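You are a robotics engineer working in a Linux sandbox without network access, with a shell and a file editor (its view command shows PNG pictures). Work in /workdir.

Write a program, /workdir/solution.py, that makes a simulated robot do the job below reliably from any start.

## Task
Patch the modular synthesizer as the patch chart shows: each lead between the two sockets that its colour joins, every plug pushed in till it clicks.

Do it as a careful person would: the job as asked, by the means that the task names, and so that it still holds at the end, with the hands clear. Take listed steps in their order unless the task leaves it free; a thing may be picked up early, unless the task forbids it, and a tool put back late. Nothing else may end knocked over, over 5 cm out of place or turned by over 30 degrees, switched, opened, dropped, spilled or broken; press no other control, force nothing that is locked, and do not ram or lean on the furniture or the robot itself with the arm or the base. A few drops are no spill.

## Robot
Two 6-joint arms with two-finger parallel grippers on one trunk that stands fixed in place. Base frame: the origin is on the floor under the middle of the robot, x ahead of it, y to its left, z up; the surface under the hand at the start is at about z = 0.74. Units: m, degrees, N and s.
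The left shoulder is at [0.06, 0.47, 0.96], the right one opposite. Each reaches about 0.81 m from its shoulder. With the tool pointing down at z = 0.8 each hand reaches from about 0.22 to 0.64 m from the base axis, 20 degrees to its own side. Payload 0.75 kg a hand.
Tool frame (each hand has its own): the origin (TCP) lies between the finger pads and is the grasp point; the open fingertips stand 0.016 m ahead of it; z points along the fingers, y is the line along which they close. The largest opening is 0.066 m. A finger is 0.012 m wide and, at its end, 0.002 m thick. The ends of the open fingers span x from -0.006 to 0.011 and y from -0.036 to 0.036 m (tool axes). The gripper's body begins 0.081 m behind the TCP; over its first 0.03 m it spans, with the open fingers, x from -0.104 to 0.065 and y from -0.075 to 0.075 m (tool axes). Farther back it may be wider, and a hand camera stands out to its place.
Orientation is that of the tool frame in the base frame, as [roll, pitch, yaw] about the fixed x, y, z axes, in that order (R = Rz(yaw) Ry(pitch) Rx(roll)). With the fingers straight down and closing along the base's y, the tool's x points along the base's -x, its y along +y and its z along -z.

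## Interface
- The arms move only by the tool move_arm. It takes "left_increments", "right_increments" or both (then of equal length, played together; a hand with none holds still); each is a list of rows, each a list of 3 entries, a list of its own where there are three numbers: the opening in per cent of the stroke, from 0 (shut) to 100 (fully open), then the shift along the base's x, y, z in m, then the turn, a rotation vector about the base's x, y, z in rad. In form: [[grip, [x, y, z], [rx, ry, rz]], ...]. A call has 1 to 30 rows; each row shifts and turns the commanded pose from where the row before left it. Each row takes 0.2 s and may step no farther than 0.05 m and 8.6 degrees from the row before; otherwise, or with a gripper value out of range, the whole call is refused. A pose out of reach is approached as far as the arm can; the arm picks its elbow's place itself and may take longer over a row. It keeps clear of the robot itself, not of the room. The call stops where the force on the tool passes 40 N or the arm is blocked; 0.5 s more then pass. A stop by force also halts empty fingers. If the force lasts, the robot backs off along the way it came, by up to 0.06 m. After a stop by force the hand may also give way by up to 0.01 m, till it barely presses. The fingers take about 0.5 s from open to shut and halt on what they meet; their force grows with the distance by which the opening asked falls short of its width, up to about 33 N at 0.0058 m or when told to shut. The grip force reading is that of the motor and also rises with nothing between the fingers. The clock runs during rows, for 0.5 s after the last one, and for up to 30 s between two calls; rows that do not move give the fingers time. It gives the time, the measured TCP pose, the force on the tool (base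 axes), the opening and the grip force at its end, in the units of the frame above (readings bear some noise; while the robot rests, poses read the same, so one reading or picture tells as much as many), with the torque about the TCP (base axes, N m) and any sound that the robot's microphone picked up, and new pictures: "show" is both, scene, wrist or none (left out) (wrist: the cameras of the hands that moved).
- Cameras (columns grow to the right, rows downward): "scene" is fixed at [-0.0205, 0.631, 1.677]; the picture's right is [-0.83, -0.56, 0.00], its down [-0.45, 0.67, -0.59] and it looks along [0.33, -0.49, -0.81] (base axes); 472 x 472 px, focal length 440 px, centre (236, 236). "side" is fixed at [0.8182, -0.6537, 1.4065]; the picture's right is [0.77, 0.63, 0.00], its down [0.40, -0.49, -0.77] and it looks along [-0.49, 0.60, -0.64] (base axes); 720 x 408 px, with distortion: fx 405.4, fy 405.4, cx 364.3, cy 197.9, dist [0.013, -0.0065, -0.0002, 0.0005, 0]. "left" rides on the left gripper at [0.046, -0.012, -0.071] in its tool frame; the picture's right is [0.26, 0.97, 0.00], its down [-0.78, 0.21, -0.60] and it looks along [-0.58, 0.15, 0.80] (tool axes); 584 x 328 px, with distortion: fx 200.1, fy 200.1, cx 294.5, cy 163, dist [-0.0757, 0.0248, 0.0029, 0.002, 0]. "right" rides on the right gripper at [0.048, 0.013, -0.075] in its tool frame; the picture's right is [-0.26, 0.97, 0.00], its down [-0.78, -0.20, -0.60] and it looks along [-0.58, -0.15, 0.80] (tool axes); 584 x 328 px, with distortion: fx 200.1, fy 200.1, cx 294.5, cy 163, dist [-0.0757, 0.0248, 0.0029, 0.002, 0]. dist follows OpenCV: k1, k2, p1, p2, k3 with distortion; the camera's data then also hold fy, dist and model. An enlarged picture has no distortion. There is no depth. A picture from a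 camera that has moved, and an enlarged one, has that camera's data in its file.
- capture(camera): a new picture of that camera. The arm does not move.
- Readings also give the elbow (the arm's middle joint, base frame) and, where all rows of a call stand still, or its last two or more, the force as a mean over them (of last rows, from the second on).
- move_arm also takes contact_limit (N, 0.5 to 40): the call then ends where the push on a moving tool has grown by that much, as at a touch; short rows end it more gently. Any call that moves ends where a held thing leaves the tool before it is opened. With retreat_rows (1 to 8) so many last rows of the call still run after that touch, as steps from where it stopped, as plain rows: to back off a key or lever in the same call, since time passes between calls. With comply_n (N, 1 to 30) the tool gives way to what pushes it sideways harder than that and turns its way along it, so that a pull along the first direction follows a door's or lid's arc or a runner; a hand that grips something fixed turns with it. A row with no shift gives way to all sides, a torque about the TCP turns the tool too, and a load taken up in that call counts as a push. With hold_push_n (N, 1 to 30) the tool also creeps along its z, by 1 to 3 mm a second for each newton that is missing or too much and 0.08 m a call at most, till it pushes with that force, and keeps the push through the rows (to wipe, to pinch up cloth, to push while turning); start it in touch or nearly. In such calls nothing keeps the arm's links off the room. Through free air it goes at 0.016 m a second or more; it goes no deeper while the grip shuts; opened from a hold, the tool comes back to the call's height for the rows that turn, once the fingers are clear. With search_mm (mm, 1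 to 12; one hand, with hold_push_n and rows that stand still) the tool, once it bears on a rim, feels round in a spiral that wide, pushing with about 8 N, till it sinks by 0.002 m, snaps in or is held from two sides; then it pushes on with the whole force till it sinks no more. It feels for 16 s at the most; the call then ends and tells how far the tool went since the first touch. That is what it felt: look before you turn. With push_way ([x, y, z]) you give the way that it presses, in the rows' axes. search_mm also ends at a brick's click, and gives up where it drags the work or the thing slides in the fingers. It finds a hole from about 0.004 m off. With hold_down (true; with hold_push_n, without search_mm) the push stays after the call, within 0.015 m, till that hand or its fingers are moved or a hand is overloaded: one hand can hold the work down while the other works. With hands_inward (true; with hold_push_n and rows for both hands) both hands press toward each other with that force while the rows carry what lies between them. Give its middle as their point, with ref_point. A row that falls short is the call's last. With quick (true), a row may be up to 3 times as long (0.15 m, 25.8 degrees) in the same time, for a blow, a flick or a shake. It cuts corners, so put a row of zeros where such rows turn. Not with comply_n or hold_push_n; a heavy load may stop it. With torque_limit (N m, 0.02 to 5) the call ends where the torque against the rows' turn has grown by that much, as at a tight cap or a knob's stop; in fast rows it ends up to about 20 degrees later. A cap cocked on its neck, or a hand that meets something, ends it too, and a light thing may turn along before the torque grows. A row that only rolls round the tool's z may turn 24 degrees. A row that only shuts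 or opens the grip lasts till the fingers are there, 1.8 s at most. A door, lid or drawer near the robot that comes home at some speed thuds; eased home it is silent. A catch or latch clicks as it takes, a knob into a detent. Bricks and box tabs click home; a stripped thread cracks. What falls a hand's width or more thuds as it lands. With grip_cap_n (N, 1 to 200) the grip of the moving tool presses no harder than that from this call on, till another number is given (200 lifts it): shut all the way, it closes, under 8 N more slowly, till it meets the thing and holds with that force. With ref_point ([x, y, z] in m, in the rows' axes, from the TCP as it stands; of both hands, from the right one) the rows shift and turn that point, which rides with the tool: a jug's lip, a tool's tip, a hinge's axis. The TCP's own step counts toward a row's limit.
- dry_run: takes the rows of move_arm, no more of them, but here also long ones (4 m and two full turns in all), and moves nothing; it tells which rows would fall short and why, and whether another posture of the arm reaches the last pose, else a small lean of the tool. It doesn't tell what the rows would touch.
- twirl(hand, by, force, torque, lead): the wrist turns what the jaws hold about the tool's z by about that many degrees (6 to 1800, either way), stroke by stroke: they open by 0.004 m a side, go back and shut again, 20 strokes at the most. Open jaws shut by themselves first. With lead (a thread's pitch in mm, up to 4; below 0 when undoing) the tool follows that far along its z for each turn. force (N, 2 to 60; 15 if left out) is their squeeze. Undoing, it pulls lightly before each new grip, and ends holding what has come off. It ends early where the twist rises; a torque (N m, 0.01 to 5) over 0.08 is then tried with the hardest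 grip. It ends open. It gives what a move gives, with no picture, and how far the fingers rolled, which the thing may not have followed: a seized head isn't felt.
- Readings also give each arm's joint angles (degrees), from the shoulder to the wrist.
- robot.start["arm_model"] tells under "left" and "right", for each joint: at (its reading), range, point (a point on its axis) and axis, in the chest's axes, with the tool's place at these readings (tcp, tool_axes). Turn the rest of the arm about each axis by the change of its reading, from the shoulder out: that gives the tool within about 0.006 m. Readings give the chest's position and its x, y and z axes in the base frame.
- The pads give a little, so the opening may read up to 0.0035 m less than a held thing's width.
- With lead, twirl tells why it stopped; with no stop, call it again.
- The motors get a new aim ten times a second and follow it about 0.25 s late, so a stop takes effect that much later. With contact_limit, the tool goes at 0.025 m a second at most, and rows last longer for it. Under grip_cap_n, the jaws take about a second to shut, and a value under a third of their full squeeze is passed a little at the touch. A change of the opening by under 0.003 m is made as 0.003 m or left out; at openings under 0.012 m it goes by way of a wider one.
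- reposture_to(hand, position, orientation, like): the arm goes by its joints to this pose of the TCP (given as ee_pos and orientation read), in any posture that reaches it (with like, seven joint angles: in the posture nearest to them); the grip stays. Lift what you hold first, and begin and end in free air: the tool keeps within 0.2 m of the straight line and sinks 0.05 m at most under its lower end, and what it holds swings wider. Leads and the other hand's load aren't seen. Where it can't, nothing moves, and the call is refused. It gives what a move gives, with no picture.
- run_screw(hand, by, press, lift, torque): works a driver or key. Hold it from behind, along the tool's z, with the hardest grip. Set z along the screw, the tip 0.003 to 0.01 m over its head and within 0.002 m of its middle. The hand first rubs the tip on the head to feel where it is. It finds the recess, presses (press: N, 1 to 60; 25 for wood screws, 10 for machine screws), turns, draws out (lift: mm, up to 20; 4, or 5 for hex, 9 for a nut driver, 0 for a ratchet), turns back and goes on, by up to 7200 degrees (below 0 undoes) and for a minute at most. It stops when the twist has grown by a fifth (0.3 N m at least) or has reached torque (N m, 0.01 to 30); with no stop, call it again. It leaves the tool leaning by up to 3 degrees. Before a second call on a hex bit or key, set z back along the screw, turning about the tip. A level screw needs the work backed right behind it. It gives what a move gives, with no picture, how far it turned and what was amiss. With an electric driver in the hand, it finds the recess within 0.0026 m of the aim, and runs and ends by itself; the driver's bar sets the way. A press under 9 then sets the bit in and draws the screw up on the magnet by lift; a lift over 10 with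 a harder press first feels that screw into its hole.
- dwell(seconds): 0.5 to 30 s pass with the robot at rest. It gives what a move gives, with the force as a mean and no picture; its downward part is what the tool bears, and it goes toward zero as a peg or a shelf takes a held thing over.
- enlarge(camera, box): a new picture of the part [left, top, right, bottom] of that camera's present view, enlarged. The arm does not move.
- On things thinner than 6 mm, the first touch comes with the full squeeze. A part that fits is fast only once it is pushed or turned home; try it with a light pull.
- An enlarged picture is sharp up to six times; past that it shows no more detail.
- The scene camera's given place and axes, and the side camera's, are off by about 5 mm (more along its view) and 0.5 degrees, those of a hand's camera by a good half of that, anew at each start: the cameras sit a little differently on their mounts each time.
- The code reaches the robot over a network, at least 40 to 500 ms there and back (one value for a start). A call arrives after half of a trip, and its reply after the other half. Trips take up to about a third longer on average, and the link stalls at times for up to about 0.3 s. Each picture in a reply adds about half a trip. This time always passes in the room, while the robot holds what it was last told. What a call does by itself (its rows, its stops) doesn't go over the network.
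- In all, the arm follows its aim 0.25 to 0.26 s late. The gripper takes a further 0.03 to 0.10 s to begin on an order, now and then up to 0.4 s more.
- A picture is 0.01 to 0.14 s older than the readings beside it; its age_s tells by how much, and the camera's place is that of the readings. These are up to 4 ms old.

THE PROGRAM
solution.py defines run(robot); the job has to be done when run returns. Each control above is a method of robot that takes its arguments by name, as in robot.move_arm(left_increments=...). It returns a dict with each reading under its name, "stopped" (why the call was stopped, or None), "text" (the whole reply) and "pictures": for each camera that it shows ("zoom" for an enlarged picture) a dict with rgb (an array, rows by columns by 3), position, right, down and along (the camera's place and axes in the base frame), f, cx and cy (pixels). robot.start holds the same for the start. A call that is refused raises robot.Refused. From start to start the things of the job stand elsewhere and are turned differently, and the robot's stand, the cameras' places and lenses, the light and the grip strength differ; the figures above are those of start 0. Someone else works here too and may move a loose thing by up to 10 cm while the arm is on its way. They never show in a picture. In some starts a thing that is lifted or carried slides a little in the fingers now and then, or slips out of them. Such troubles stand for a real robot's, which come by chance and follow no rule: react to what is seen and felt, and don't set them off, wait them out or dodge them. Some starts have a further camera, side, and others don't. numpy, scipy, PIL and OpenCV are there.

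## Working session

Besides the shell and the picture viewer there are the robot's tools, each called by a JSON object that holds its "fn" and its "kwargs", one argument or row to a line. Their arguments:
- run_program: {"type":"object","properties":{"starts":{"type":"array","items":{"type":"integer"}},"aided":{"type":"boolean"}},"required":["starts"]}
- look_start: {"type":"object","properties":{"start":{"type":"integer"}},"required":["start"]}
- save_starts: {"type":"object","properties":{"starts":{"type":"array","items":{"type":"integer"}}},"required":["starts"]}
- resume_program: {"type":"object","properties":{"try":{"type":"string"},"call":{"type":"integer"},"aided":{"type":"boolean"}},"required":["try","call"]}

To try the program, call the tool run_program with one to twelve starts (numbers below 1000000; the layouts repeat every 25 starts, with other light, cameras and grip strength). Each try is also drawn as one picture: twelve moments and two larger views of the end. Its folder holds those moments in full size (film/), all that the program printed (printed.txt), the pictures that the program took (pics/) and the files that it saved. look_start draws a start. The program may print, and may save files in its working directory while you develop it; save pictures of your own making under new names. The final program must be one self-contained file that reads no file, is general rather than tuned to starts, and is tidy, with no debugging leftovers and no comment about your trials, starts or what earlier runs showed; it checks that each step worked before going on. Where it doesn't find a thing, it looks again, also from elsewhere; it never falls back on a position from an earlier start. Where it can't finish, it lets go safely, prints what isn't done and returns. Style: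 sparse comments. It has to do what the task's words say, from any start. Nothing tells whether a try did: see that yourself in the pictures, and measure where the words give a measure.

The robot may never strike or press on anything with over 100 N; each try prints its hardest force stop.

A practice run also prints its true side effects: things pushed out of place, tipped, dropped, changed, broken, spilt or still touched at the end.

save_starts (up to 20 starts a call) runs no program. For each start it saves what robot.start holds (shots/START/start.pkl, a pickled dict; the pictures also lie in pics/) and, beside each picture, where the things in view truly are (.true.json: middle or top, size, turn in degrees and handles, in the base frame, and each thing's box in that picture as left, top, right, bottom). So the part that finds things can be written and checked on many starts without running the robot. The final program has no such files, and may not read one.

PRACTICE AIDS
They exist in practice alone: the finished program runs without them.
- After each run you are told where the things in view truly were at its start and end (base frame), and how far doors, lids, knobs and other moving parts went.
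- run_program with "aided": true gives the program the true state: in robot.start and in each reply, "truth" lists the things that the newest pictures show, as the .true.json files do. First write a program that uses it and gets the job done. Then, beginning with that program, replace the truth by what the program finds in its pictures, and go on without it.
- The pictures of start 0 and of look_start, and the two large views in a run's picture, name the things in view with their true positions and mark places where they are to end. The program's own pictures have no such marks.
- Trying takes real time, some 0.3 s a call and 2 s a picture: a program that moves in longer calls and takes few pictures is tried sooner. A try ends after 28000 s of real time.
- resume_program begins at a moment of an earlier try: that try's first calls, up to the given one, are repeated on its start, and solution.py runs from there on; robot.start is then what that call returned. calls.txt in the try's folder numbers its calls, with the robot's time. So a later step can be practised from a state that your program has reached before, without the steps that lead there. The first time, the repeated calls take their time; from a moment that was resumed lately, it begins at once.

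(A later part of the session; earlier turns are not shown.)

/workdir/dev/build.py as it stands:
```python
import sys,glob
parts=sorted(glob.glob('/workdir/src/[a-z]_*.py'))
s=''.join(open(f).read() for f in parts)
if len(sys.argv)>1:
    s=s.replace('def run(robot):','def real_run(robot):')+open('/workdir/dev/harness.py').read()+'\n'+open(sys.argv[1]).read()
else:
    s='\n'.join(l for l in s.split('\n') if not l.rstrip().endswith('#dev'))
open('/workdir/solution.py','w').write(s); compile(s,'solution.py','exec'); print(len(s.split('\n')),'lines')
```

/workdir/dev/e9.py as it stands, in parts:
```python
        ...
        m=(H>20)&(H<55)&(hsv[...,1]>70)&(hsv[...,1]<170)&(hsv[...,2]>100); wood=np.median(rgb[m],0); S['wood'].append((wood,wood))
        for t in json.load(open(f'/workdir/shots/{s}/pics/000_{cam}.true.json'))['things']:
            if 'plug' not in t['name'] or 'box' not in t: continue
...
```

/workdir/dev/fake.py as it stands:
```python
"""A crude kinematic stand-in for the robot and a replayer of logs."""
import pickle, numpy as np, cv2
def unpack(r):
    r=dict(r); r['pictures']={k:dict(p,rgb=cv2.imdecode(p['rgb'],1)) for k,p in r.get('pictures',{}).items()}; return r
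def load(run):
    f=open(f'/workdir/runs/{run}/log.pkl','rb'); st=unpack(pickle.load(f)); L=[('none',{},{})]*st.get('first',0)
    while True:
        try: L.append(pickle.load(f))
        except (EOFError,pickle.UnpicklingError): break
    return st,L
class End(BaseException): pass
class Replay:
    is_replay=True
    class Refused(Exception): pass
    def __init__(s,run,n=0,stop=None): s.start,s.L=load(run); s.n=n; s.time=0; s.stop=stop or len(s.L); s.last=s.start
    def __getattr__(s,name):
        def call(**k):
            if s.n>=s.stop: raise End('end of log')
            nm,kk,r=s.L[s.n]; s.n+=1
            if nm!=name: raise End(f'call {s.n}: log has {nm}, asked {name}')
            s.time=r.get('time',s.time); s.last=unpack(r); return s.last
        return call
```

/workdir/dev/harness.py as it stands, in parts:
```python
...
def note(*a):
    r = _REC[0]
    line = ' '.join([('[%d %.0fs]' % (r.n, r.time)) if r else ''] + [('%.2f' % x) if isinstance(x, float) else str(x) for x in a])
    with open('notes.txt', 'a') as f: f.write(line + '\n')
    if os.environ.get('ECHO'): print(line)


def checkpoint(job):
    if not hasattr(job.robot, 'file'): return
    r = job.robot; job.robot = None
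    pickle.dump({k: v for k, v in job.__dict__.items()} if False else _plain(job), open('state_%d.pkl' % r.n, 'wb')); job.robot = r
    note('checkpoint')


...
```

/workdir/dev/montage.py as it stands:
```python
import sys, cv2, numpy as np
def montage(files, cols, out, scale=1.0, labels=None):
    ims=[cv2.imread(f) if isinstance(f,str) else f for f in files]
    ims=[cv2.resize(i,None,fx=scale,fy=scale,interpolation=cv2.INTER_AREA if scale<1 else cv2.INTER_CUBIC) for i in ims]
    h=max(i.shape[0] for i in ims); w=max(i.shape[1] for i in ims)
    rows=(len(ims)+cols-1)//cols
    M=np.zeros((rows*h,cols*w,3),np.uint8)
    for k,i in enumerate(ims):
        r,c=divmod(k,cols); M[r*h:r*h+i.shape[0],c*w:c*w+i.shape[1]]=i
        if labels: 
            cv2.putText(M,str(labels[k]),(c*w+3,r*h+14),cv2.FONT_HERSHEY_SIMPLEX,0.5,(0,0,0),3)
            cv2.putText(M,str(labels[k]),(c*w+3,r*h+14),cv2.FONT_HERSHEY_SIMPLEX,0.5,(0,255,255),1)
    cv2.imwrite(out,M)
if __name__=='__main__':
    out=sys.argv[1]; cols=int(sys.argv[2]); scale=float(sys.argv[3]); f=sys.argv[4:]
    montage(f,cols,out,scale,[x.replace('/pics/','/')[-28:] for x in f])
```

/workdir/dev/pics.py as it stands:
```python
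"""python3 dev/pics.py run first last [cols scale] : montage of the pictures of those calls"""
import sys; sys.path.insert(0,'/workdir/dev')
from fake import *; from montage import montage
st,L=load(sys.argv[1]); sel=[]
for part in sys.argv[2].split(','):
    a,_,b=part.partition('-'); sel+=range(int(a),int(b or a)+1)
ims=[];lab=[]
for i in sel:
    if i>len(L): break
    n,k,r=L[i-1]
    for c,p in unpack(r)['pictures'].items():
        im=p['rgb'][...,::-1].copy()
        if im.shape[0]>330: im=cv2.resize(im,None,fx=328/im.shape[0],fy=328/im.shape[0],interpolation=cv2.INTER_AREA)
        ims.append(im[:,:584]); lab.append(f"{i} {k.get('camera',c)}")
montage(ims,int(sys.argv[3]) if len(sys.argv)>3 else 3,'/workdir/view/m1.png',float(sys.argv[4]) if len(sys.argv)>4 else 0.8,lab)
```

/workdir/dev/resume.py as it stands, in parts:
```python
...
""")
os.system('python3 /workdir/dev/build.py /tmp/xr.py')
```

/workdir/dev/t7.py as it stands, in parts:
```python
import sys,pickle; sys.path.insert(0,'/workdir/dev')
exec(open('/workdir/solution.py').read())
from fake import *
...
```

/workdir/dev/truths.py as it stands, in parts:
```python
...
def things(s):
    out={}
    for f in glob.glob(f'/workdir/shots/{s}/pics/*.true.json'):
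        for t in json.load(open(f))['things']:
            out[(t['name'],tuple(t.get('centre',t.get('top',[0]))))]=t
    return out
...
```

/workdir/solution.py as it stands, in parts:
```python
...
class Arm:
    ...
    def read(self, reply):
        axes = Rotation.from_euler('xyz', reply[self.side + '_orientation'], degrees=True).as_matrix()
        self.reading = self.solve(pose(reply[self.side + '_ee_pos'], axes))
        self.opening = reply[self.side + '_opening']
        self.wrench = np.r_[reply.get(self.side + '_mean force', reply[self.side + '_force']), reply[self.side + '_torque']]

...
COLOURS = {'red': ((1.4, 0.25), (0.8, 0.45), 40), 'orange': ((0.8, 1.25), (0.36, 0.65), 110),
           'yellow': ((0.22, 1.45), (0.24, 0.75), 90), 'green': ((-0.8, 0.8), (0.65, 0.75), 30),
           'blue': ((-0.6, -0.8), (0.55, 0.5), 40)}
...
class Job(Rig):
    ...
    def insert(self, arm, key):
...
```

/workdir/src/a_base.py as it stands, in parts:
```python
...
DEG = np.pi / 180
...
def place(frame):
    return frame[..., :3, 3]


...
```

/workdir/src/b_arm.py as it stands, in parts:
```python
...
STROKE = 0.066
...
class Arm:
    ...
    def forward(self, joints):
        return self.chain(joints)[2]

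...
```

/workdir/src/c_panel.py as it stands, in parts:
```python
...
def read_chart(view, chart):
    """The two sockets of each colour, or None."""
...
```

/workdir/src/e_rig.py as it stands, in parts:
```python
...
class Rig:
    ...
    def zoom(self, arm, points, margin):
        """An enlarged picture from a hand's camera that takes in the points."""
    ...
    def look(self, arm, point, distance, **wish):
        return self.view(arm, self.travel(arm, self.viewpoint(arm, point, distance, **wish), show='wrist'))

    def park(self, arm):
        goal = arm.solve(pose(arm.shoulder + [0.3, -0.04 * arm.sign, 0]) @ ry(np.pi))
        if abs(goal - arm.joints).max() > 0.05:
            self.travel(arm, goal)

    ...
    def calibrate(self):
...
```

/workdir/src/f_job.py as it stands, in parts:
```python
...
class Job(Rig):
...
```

{"fn": "run_program", "kwargs": {
  "starts": [11],
  "aided": true
}}

```text
start 11: the program ran to its end; ended at 175 s after 65 calls; force stops 0; side effects: ms orange lead b is still touched; picture: runs/013_start11/film.png
truly, at the start (base frame, m): red synthesizer lead middle [0.395, -0.345, 0.743]; red synthesizer plug middle [0.508, -0.253, 0.747], turned 118.0 degrees; red synthesizer plug middle [0.534, -0.288, 0.747], turned 123.0 degrees; yellow synthesizer lead middle [0.268, 0.423, 0.743]; yellow synthesizer plug middle [0.401, 0.358, 0.747], turned 55.0 degrees; yellow synthesizer plug middle [0.376, 0.321, 0.747], turned 55.0 degrees; blue synthesizer lead middle [0.359, -0.357, 0.745]; blue synthesizer plug middle [0.505, -0.388, 0.748], turned 70.0 degrees; blue synthesizer plug middle [0.484, -0.437, 0.747], turned 68.0 degrees; green synthesizer lead middle [0.419, 0.493, 0.743]; green synthesizer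 plug middle [0.558, 0.44, 0.747], turned 61.0 degrees; green synthesizer plug middle [0.537, 0.402, 0.747], turned 61.0 degrees; orange synthesizer lead middle [0.34, 0.28, 0.743]; orange synthesizer plug middle [0.488, 0.29, 0.747], turned 85.0 degrees; orange synthesizer plug middle [0.485, 0.246, 0.747], turned 85.0 degrees; modular synthesizer middle [0.449, 0.014, 0.771], turned -85.0 degrees
truly, at the end (base frame, m): red synthesizer lead middle [0.395, -0.345, 0.743]; red synthesizer plug middle [0.508, -0.253, 0.747], turned 118.0 degrees; red synthesizer plug middle [0.534, -0.288, 0.747], turned 123.0 degrees; yellow synthesizer lead middle [0.268, 0.423, 0.743]; yellow synthesizer plug middle [0.401, 0.358, 0.747], turned 55.0 degrees; yellow synthesizer plug middle [0.376, 0.321, 0.748], turned 55.0 degrees; blue synthesizer lead middle [0.359, -0.357, 0.745]; blue synthesizer plug middle [0.505, -0.388, 0.748], turned 70.0 degrees; blue synthesizer plug middle [0.484, -0.437, 0.747], turned 68.0 degrees; green synthesizer lead middle [0.419, 0.493, 0.743]; green synthesizer plug middle [0.558, 0.44, 0.747], turned 61.0 degrees; green synthesizer plug middle [0.537, 0.402, 0.747], turned 61.0 degrees; orange synthesizer lead middle [0.36, 0.18, 0.833]; orange synthesizer plug middle [0.505, 0.3, 0.748], turned 117.0 degrees; orange synthesizer plug middle [0.34, 0.097, 0.905], turned -66.0 degrees; modular synthesizer middle [0.449, 0.014, 0.771], turned -85.0 degrees
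truly, parts that move: modular keys knob turns from -135 (shut) to 135 (open) degrees: -0 at the start, -0 to -0 on the way, -0 at the end; modular oscillator knob turns from -135 (shut) to 135 (open) degrees: -0 at the start, -0 to -0 on the way, -0 at the end; modular envelope knob turns from -135 (shut) to 135 (open) degrees: -0 at the start, -0 to -0 on the way, -0 at the end; modular amplifier knob turns from -135 (shut) to 135 (open) degrees: -0 at the start, -0 to -0 on the way, -0 at the end
Traceback (most recent call last):
  File "solution.py", line 1454, in run
    experiment(rec)
    ~~~~~~~~~~^^^^^
  File "solution.py", line 1459, in experiment
    J=Job(robot); J.work()
                  ~~~~~~^^
  File "solution.py", line 1365, in work
    self.patch_lead(colour, self.patch[colour])
    ~~~~~~~~~~~~~~~^^^^^^^^^^^^^^^^^^^^^^^^^^^^
  File "solution.py", line 1357, in patch_lead
    raise Failed('the %s lead could not be patched' % colour)
<run_path>.Failed: the orange lead could not be patched
```

```bash
cd /workdir; grep -v "   miss" runs/013_start11/notes.txt | cut -c1-220 | tail -70
```

```text
[34 111s]    spot orange [401.02 162.58 760.04] [ 0.26 -0.63 -0.73] 0.64
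[34 111s]    spot yellow [400.88 365.71 745.85] [ 0.82 -0.57 -0.02] 0.83
[34 111s]    spot yellow [375.54 328.87 745.77] [ 0.81 -0.58  0.01] 0.84
[38 119s]    spot orange [463.74 178.1  777.67] [-0.53 -0.65 -0.55] 0.33
[38 119s]    spot orange [463.48 177.76 777.33] [-0.51 -0.65 -0.56] 0.32
[38 119s]    spot orange [482.15 249.36 745.82] [ 1.   -0.06 -0.08] 0.76
[38 119s]    spot orange [462.87 302.96 769.14] [ 0.98 -0.15 -0.1 ] 0.46
[39 123s]    spot orange [480.52 292.59 765.24] [ 0.96 -0.08 -0.26] 0.56
[39 123s]    spot orange [477.16 252.06 771.12] [ 0.74 -0.17 -0.65] 0.55
[39 123s]    spot orange [484.08 190.03 773.88] [ 0.92 -0.06 -0.39] 0.20
[39 123s]    spot orange [413.29 180.23 764.07] [ 0.09 -0.41 -0.91] 0.07
[39 123s]    spot orange [398.68 180.16 765.29] [ 0.06 -0.41 -0.91] 0.56
[39 123s]    spot orange [404.7  179.23 764.16] [ 0.09 -0.4  -0.91] 0.07
[39 123s]    spot orange [460.11 180.09 758.93] [ 0.23 -0.39 -0.89] 0.33
[39 123s]    spot orange [442.23 184.92 770.75] [ 0.21 -0.39 -0.9 ] 0.41
[43 135s]    spot orange [486.02 291.31 745.58] [ 1.   -0.07 -0.01] 1.01
[43 135s]    spot orange [482.54 247.   745.69] [ 0.99 -0.05 -0.13] 1.02
[43 135s] pick plan [  0.04 -83.93] [10.22 33.43] 0.02 0.20 0 [-22.1   53.28  75.6    2.35  46.1  -19.74]
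[43 135s] pick plan [ -0.06 -86.34] [13.1  30.71] 0.02 0.66 0 [-25.56  60.49  61.02  -1.74  62.01 -21.94]
[45 139s] close [479.97 247.62 744.79] 738.43 [ 0.99 -0.09  0.07] 0.95
[45 139s] pick plan [ -0.18 -84.45] [ 8.57 34.37] 0.02 0.15 0 [-27.66  53.42  75.64   5.08  42.28 -25.93]
[48 144s] at pick [-0.    0.54 -0.56] [-5.   3.3  2.4]
[49 145s] gripped 4.70 [37.91 -0.59  5.81]
[51 147s] in hand left [37.93  0.2   6.24] -80.89 0.10 change [ 2.57  0.26 -0.05] [-0.1   3.58 -0.  ] 1.10 4.70
[51 147s] in hand left [37.89  0.22  6.4 ] -80.87 0.08 change [0.15 0.26 0.07] [-0.08  0.02 -0.  ] 1.10 4.70
[51 147s] checkpoint
[51 147s] insert plan left (3, 1) [55.05 25.03] 0.00 [-55.08  63.91  42.92   2.85  48.26  -6.47]
[51 147s] insert plan right (3, 1) [-42.15  23.7 ] 0.00 [48.08 47.52 74.05 -0.65 34.73  1.37]
[51 147s] insert plan left (4, 1) [61.01 37.76] 0.17 [-57.42  71.15  33.13   1.41  37.97  -2.24]
[51 147s] insert plan right (4, 1) [-35.87  21.1 ] 0.02 [42.86 41.75 84.01 -1.3  33.15  2.94]
[51 147s] handover plan [342.71  94.26 914.42] [   7.25    6.89 -203.3   -44.62] 0.23 [-78.85  56.04  78.06  71.14  91.42  53.77] [62.69 54.   42.99  1.93 57.25 19.05]
[53 156s] in hand left [37.7   0.11  6.62] -81.12 0.11 change [0.2  0.17 0.29] [-0.11 -0.23  0.  ] 1.07 4.70
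[55 161s] taker sees [ 2.16 -0.1  -2.09] [ 1.14 -0.18 -0.  ] 1.02
[57 164s] at handover [ 0.49  0.37 -1.12] [ -5.7 -10.   -0.7] [-0.1 -1.   0.9]
[58 165s] gripped 13.70 [ 4.82 -0.35  8.79]
[60 167s] # None ["left hand out of reach, approached as far as the arm can: row 1 (row 1: the arm would meet the robot's body; short by 0.005 m and 0.0 degrees)"]
[61 167s] in hand right [ 5.03 -0.04  8.64] 24.29 -0.36 change [ 0.24 -0.03 -0.05] [0.36 0.6  0.  ] 0.37 13.70
[61 167s] in hand right [ 5.05 -0.03  8.62] 24.27 -0.36 change [ 0.02 -0.03 -0.02] [ 0.36 -0.02 -0.  ] 0.37 13.70
[61 167s] in hand right [ 5.08 -0.04  8.58] 24.25 -0.38 change [ 0.04 -0.03 -0.02] [ 0.38 -0.02 -0.  ] 0.37 13.70
[61 167s] in hand right [ 5.08 -0.03  8.59] 24.24 -0.38 change [-0.   -0.03  0.  ] [ 0.38 -0.01 -0.  ] 0.37 13.70
[61 167s] TROUBLE the plug was not seen in the right hand
[62 167s] checkpoint
[62 167s] insert plan left (3, 1) [55.05 25.03] 0.00 [-55.08  63.91  42.92   2.85  48.26  -6.47]
[62 167s] insert plan right (3, 1) [-42.15  23.7 ] 0.00 [48.08 47.52 74.05 -0.65 34.73  1.37]
[62 167s] insert plan left (4, 1) [61.01 37.76] 0.17 [-57.42  71.15  33.13   1.41  37.97  -2.24]
[62 167s] insert plan right (4, 1) [-35.87  21.1 ] 0.02 [42.86 41.75 84.01 -1.3  33.15  2.94]
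[63 171s] # None ["left hand out of reach, approached as far as the arm can: row 1 (row 1: the arm would meet the robot's body; short by 0.036 m and 1.0 degrees)"]
[64 172s]    spot orange [822.66 609.48 746.08] [0.81 0.58 0.1 ] 0.72
[64 172s]    spot orange [718.73 522.   745.97] [0.81 0.58 0.04] 0.74
[64 172s]    spot orange [669.72 486.13 746.28] [0.79 0.61 0.11] 0.87
[64 172s]    spot orange [574.97 411.14 746.24] [0.83 0.55 0.1 ] 0.70
[64 172s]    spot orange [516.77 360.82 752.51] [ 0.55  0.65 -0.52] 0.58
[64 172s]    spot orange [325.21 192.79 763.26] [ 0.27  0.53 -0.81] 0.72
[64 172s] pick plan [-21.75 -34.53] [29.37 10.2 ] 0.03 14.24 0 [  6.82  89.93  21.36  67.52  14.92 -98.04]
[64 172s] pick plan [ -0.71 -54.22] [ 9.06 32.98] 0.02 0.29 0 [ -0.11  79.    31.44  32.44  41.36 -55.32]
[64 172s] TROUBLE no free way for the left arm
[65 172s] Traceback (most recent call last):
  File "solution.py", line 1454, in run
    experiment(rec)
    ~~~~~~~~~~^^^^^
  File "solution.py", line 1459, in experiment
    J=Job(robot); J.work()
                  ~~~~~~^^
  File "solution.py", line 1365, in work
    self.patch_lead(colour, self.patch[colour])
    ~~~~~~~~~~~~~~~^^^^^^^^^^^^^^^^^^^^^^^^^^^^
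  File "solution.py", line 1357, in patch_lead
    raise Failed('the %s lead could not be patched' % colour)
<run_path>.Failed: the orange lead could not be patched
```

```bash
cd /workdir && python3 dev/pics.py 013_start11 24-65 4 0.75
```

```text
(no output)
```

View /workdir/view/m1.png

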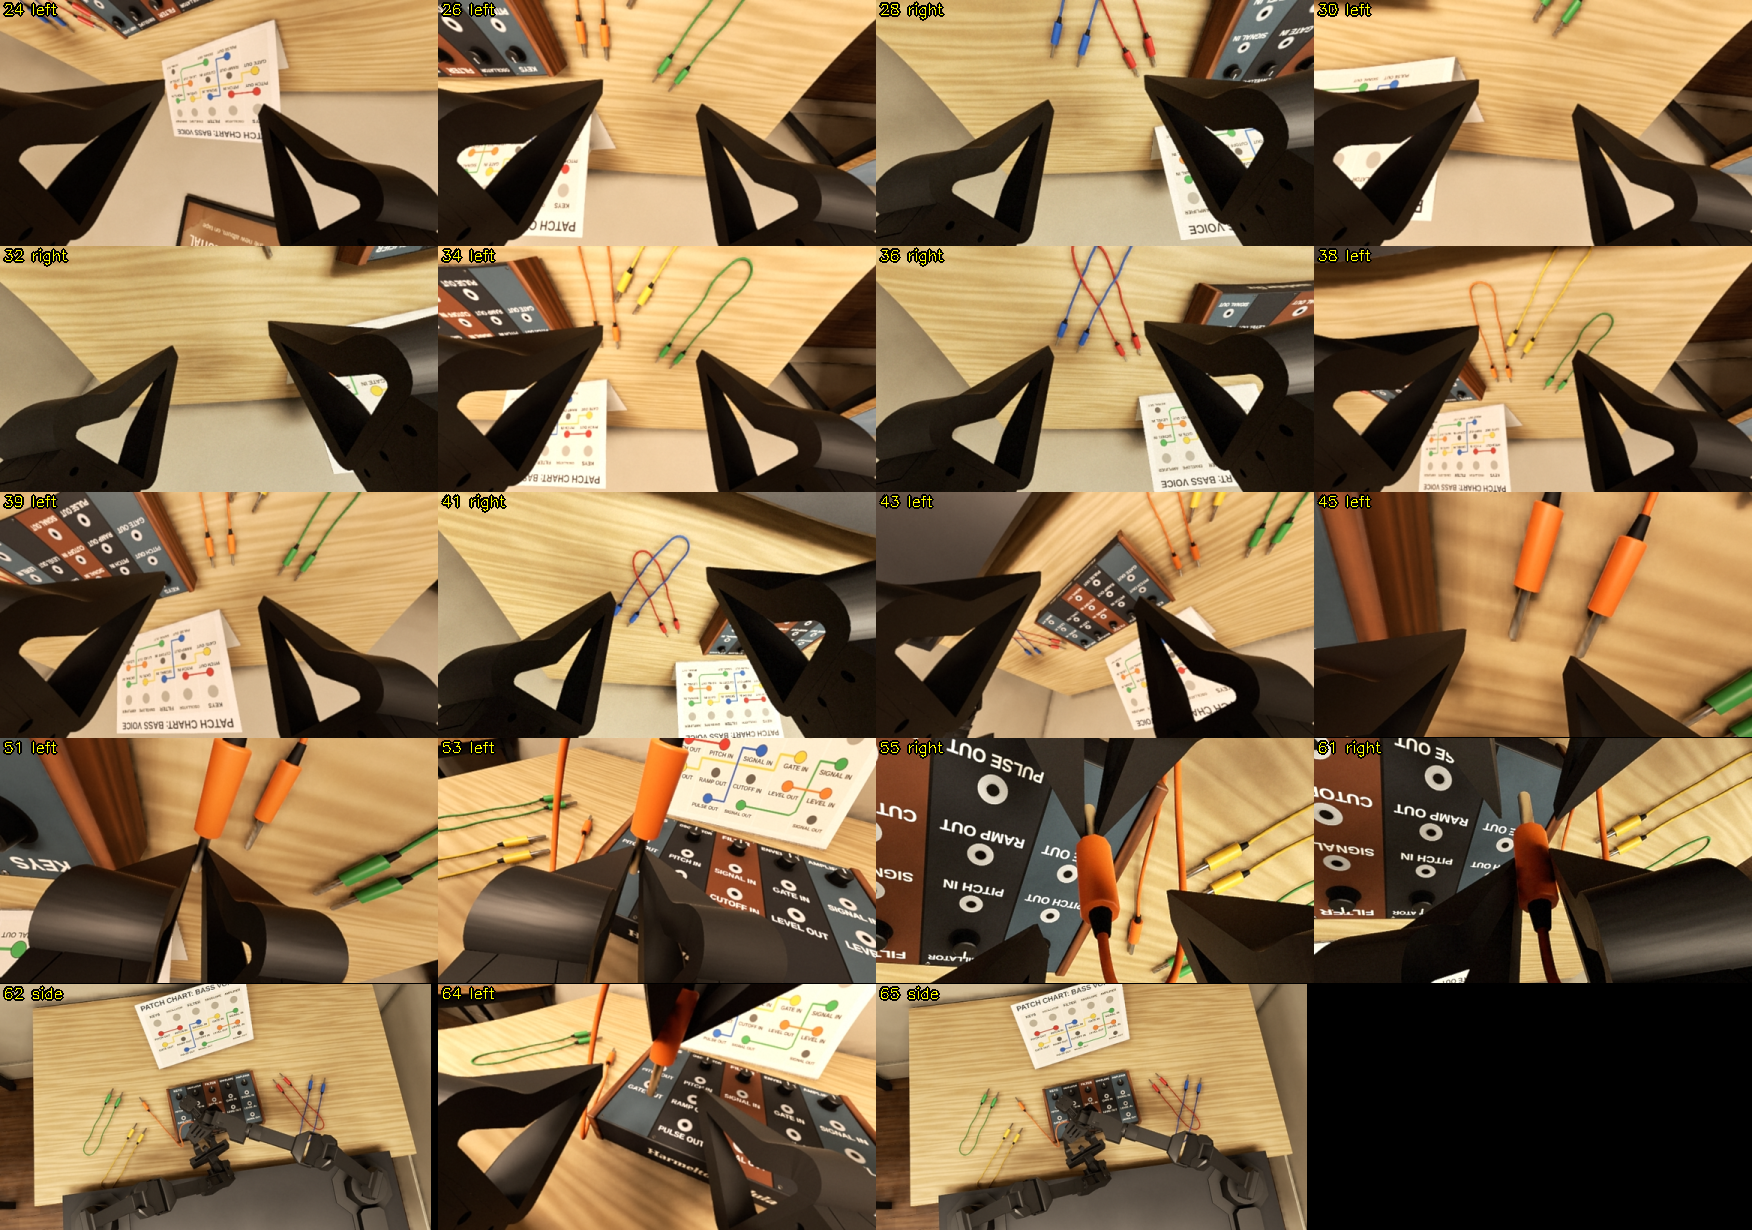

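```bash
cd /workdir && cat > dev/t8.py <<'EOF'
import sys,pickle,json,glob; sys.path.insert(0,'/workdir/dev')
exec(open('/workdir/solution.py').read())
from montage import montage
S={c:[] for c in COLOURS}; S['table']=[]; crops={c:[] for c in COLOURS}
for s in range(25):
    for f in sorted(glob.glob(f'/workdir/shots/{s}/pics/*.true.json')):
        im=cv2.imread(f.replace('.true.json','.png'))[...,::-1]
        for t in json.load(open(f))['things']:
            if t['name'].endswith('plug'):
                l,tp,r,b=map(int,t['box']); c=t['name'].split()[0]
                if max(r-l,b-tp)<22 or min(l,tp)<1 or r>im.shape[1]-2 or b>im.shape[0]-2: continue
                cx,cy=(l+r)//2,(tp+b)//2; h=max(r-l,b-tp)//2+3
                crop=cv2.getRectSubPix(np.ascontiguousarray(im),(2*h,2*h),(cx,cy))
                crops[c].append(cv2.resize(crop[...,::-1],(64,64),interpolation=cv2.INTER_CUBIC))
print({c:len(v) for c,v in crops.items()})
rows=[]
for c,v in crops.items():
    v=v[::max(len(v)//50,1)][:50]; v+= [np.zeros((64,64,3),np.uint8)]*(50-len(v))
    rows+=[np.hstack(v[:25]),np.hstack(v[25:])]
cv2.imwrite('/workdir/view/m1.png',np.vstack(rows))
EOF
python3 dev/t8.py
```

```text
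Traceback (most recent call last):
  File "/workdir/dev/t8.py", line 10, in <module>
    l,tp,r,b=map(int,t['box']); c=t['name'].split()[0]
                     ~^^^^^^^
KeyError: 'box'
```

View /workdir/view/m1.png

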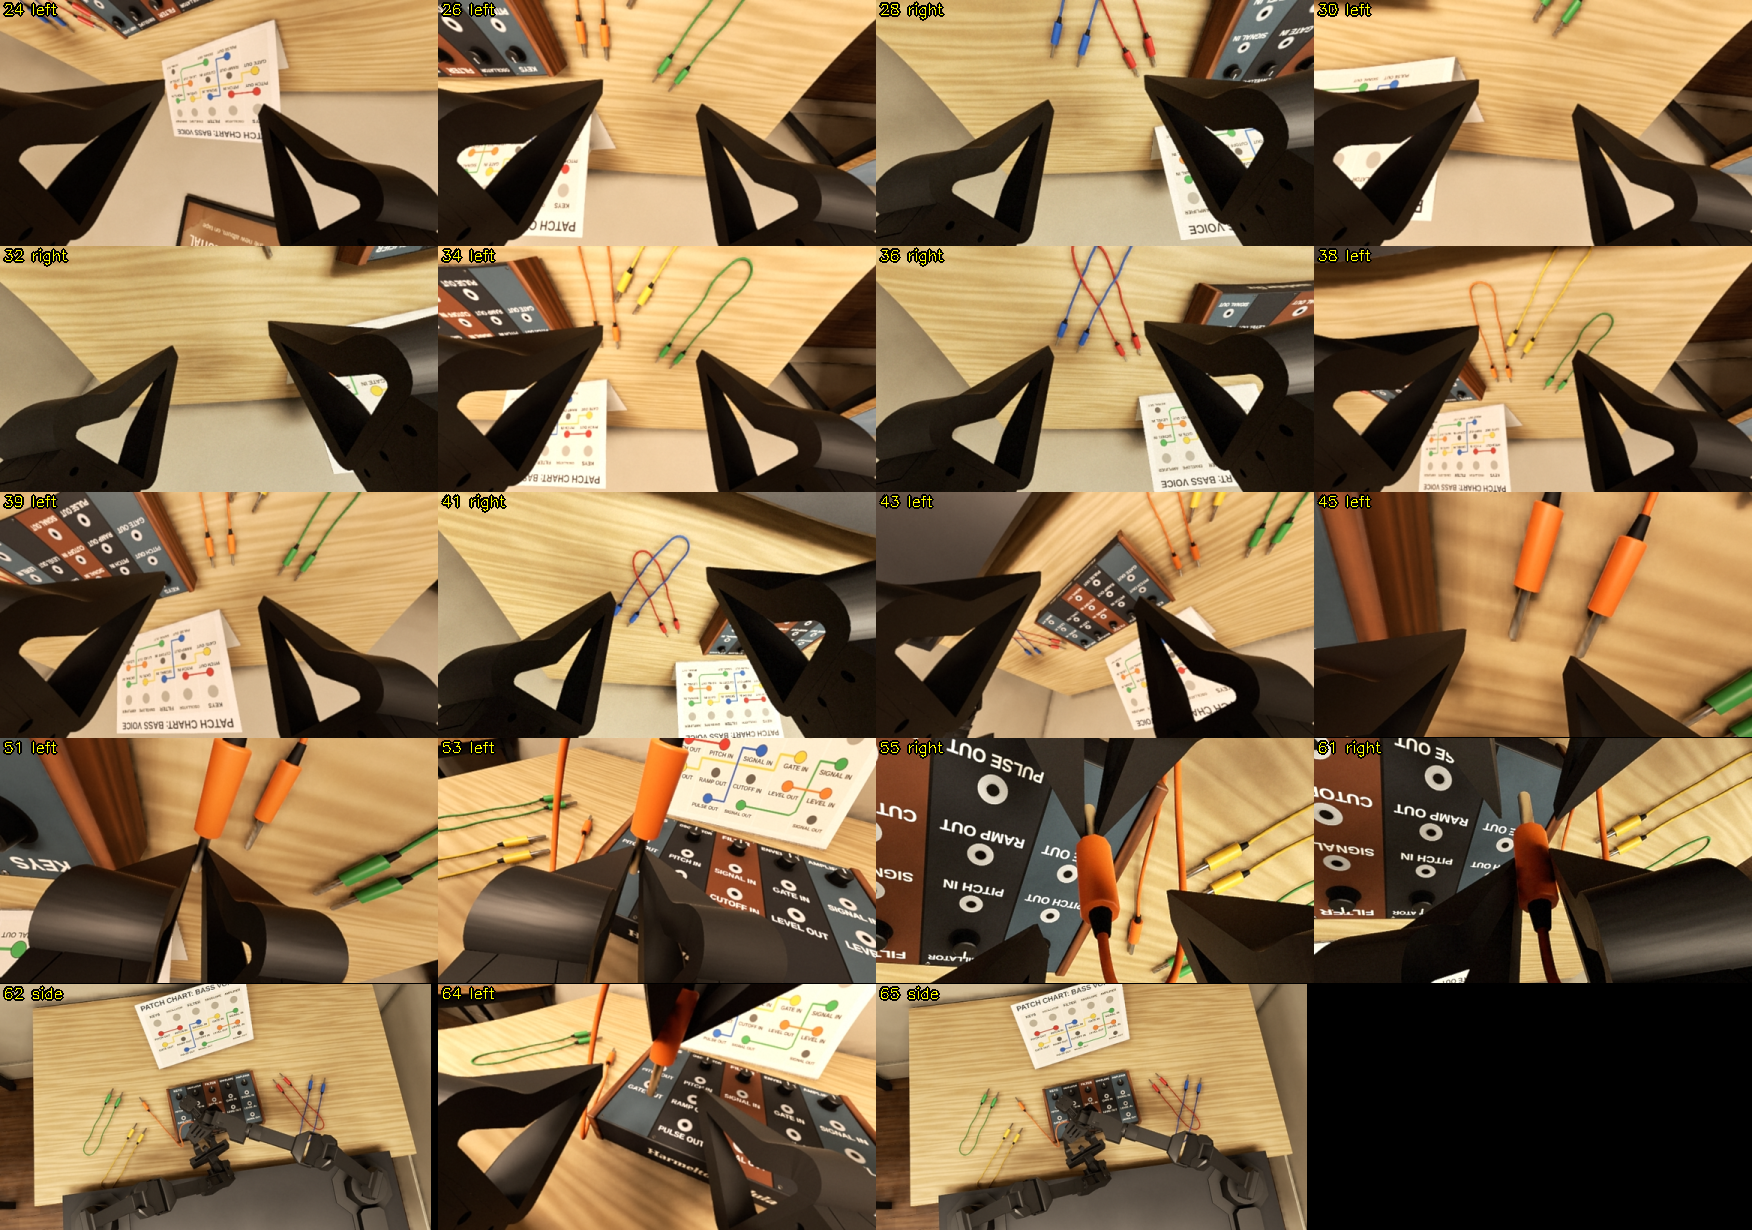

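```bash
cd /workdir && cat > dev/x12.py <<'EOF'
def experiment(robot):
    T=[t for t in robot.start['truth'] if t['name'].endswith('plug')]
    J=Job(robot); J.calibrate()
    note('panel',place(J.panel)*1000,[a.offset/DEG for a in J.arms])
    J.patch=J.read_chart(); checkpoint(J)
    a=J.left
    if abs(T[0]['centre'][0]*1000%2)<5:
      for x,y in [(x,0.0) for x in (0.3,0.27,0.24,0.21,0.18,0.15,0.12,0.06,0)]+[(0.1,0.15),(0.1,-0.05)]:
        p=place(a.forward(a.command))
        r=robot.dry_run(left_increments=[[50,[0,-0.2,0.03],[0,0,0]],[50,(np.array([x,y,0.99])-p-[0,-0.2,0.03]).tolist(),[0,0,0]],[50,[0,0,-0.24],[0,0,0]]])
        note('probe',x,y,r['text'][:260].replace('\n',' '))
    for a in J.arms:
        a.grip=STROKE
        for x in (0.46,0.61):
            J.look(a,np.array([x,place(J.panel)[1]+0.36*a.sign,J.table]),0.38,azimuth=0,tilt=5*DEG,aim=-16*DEG)
        for c in COLOURS:
            P=np.array([t['centre'] for t in T if t['name'].startswith(c)])
            if len(P) and (P[0,1]-place(J.panel)[1])*a.sign>0:
                J.look(a,P.mean(0),0.2,tilt=8*DEG,aim=-15*DEG); J.zoom(a,P,0.05)
        J.park(a)
    pickle.dump(T,open('plugs.pkl','wb'))
EOF
python3 dev/build.py dev/x12.py
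```

```text
1479 lines
```

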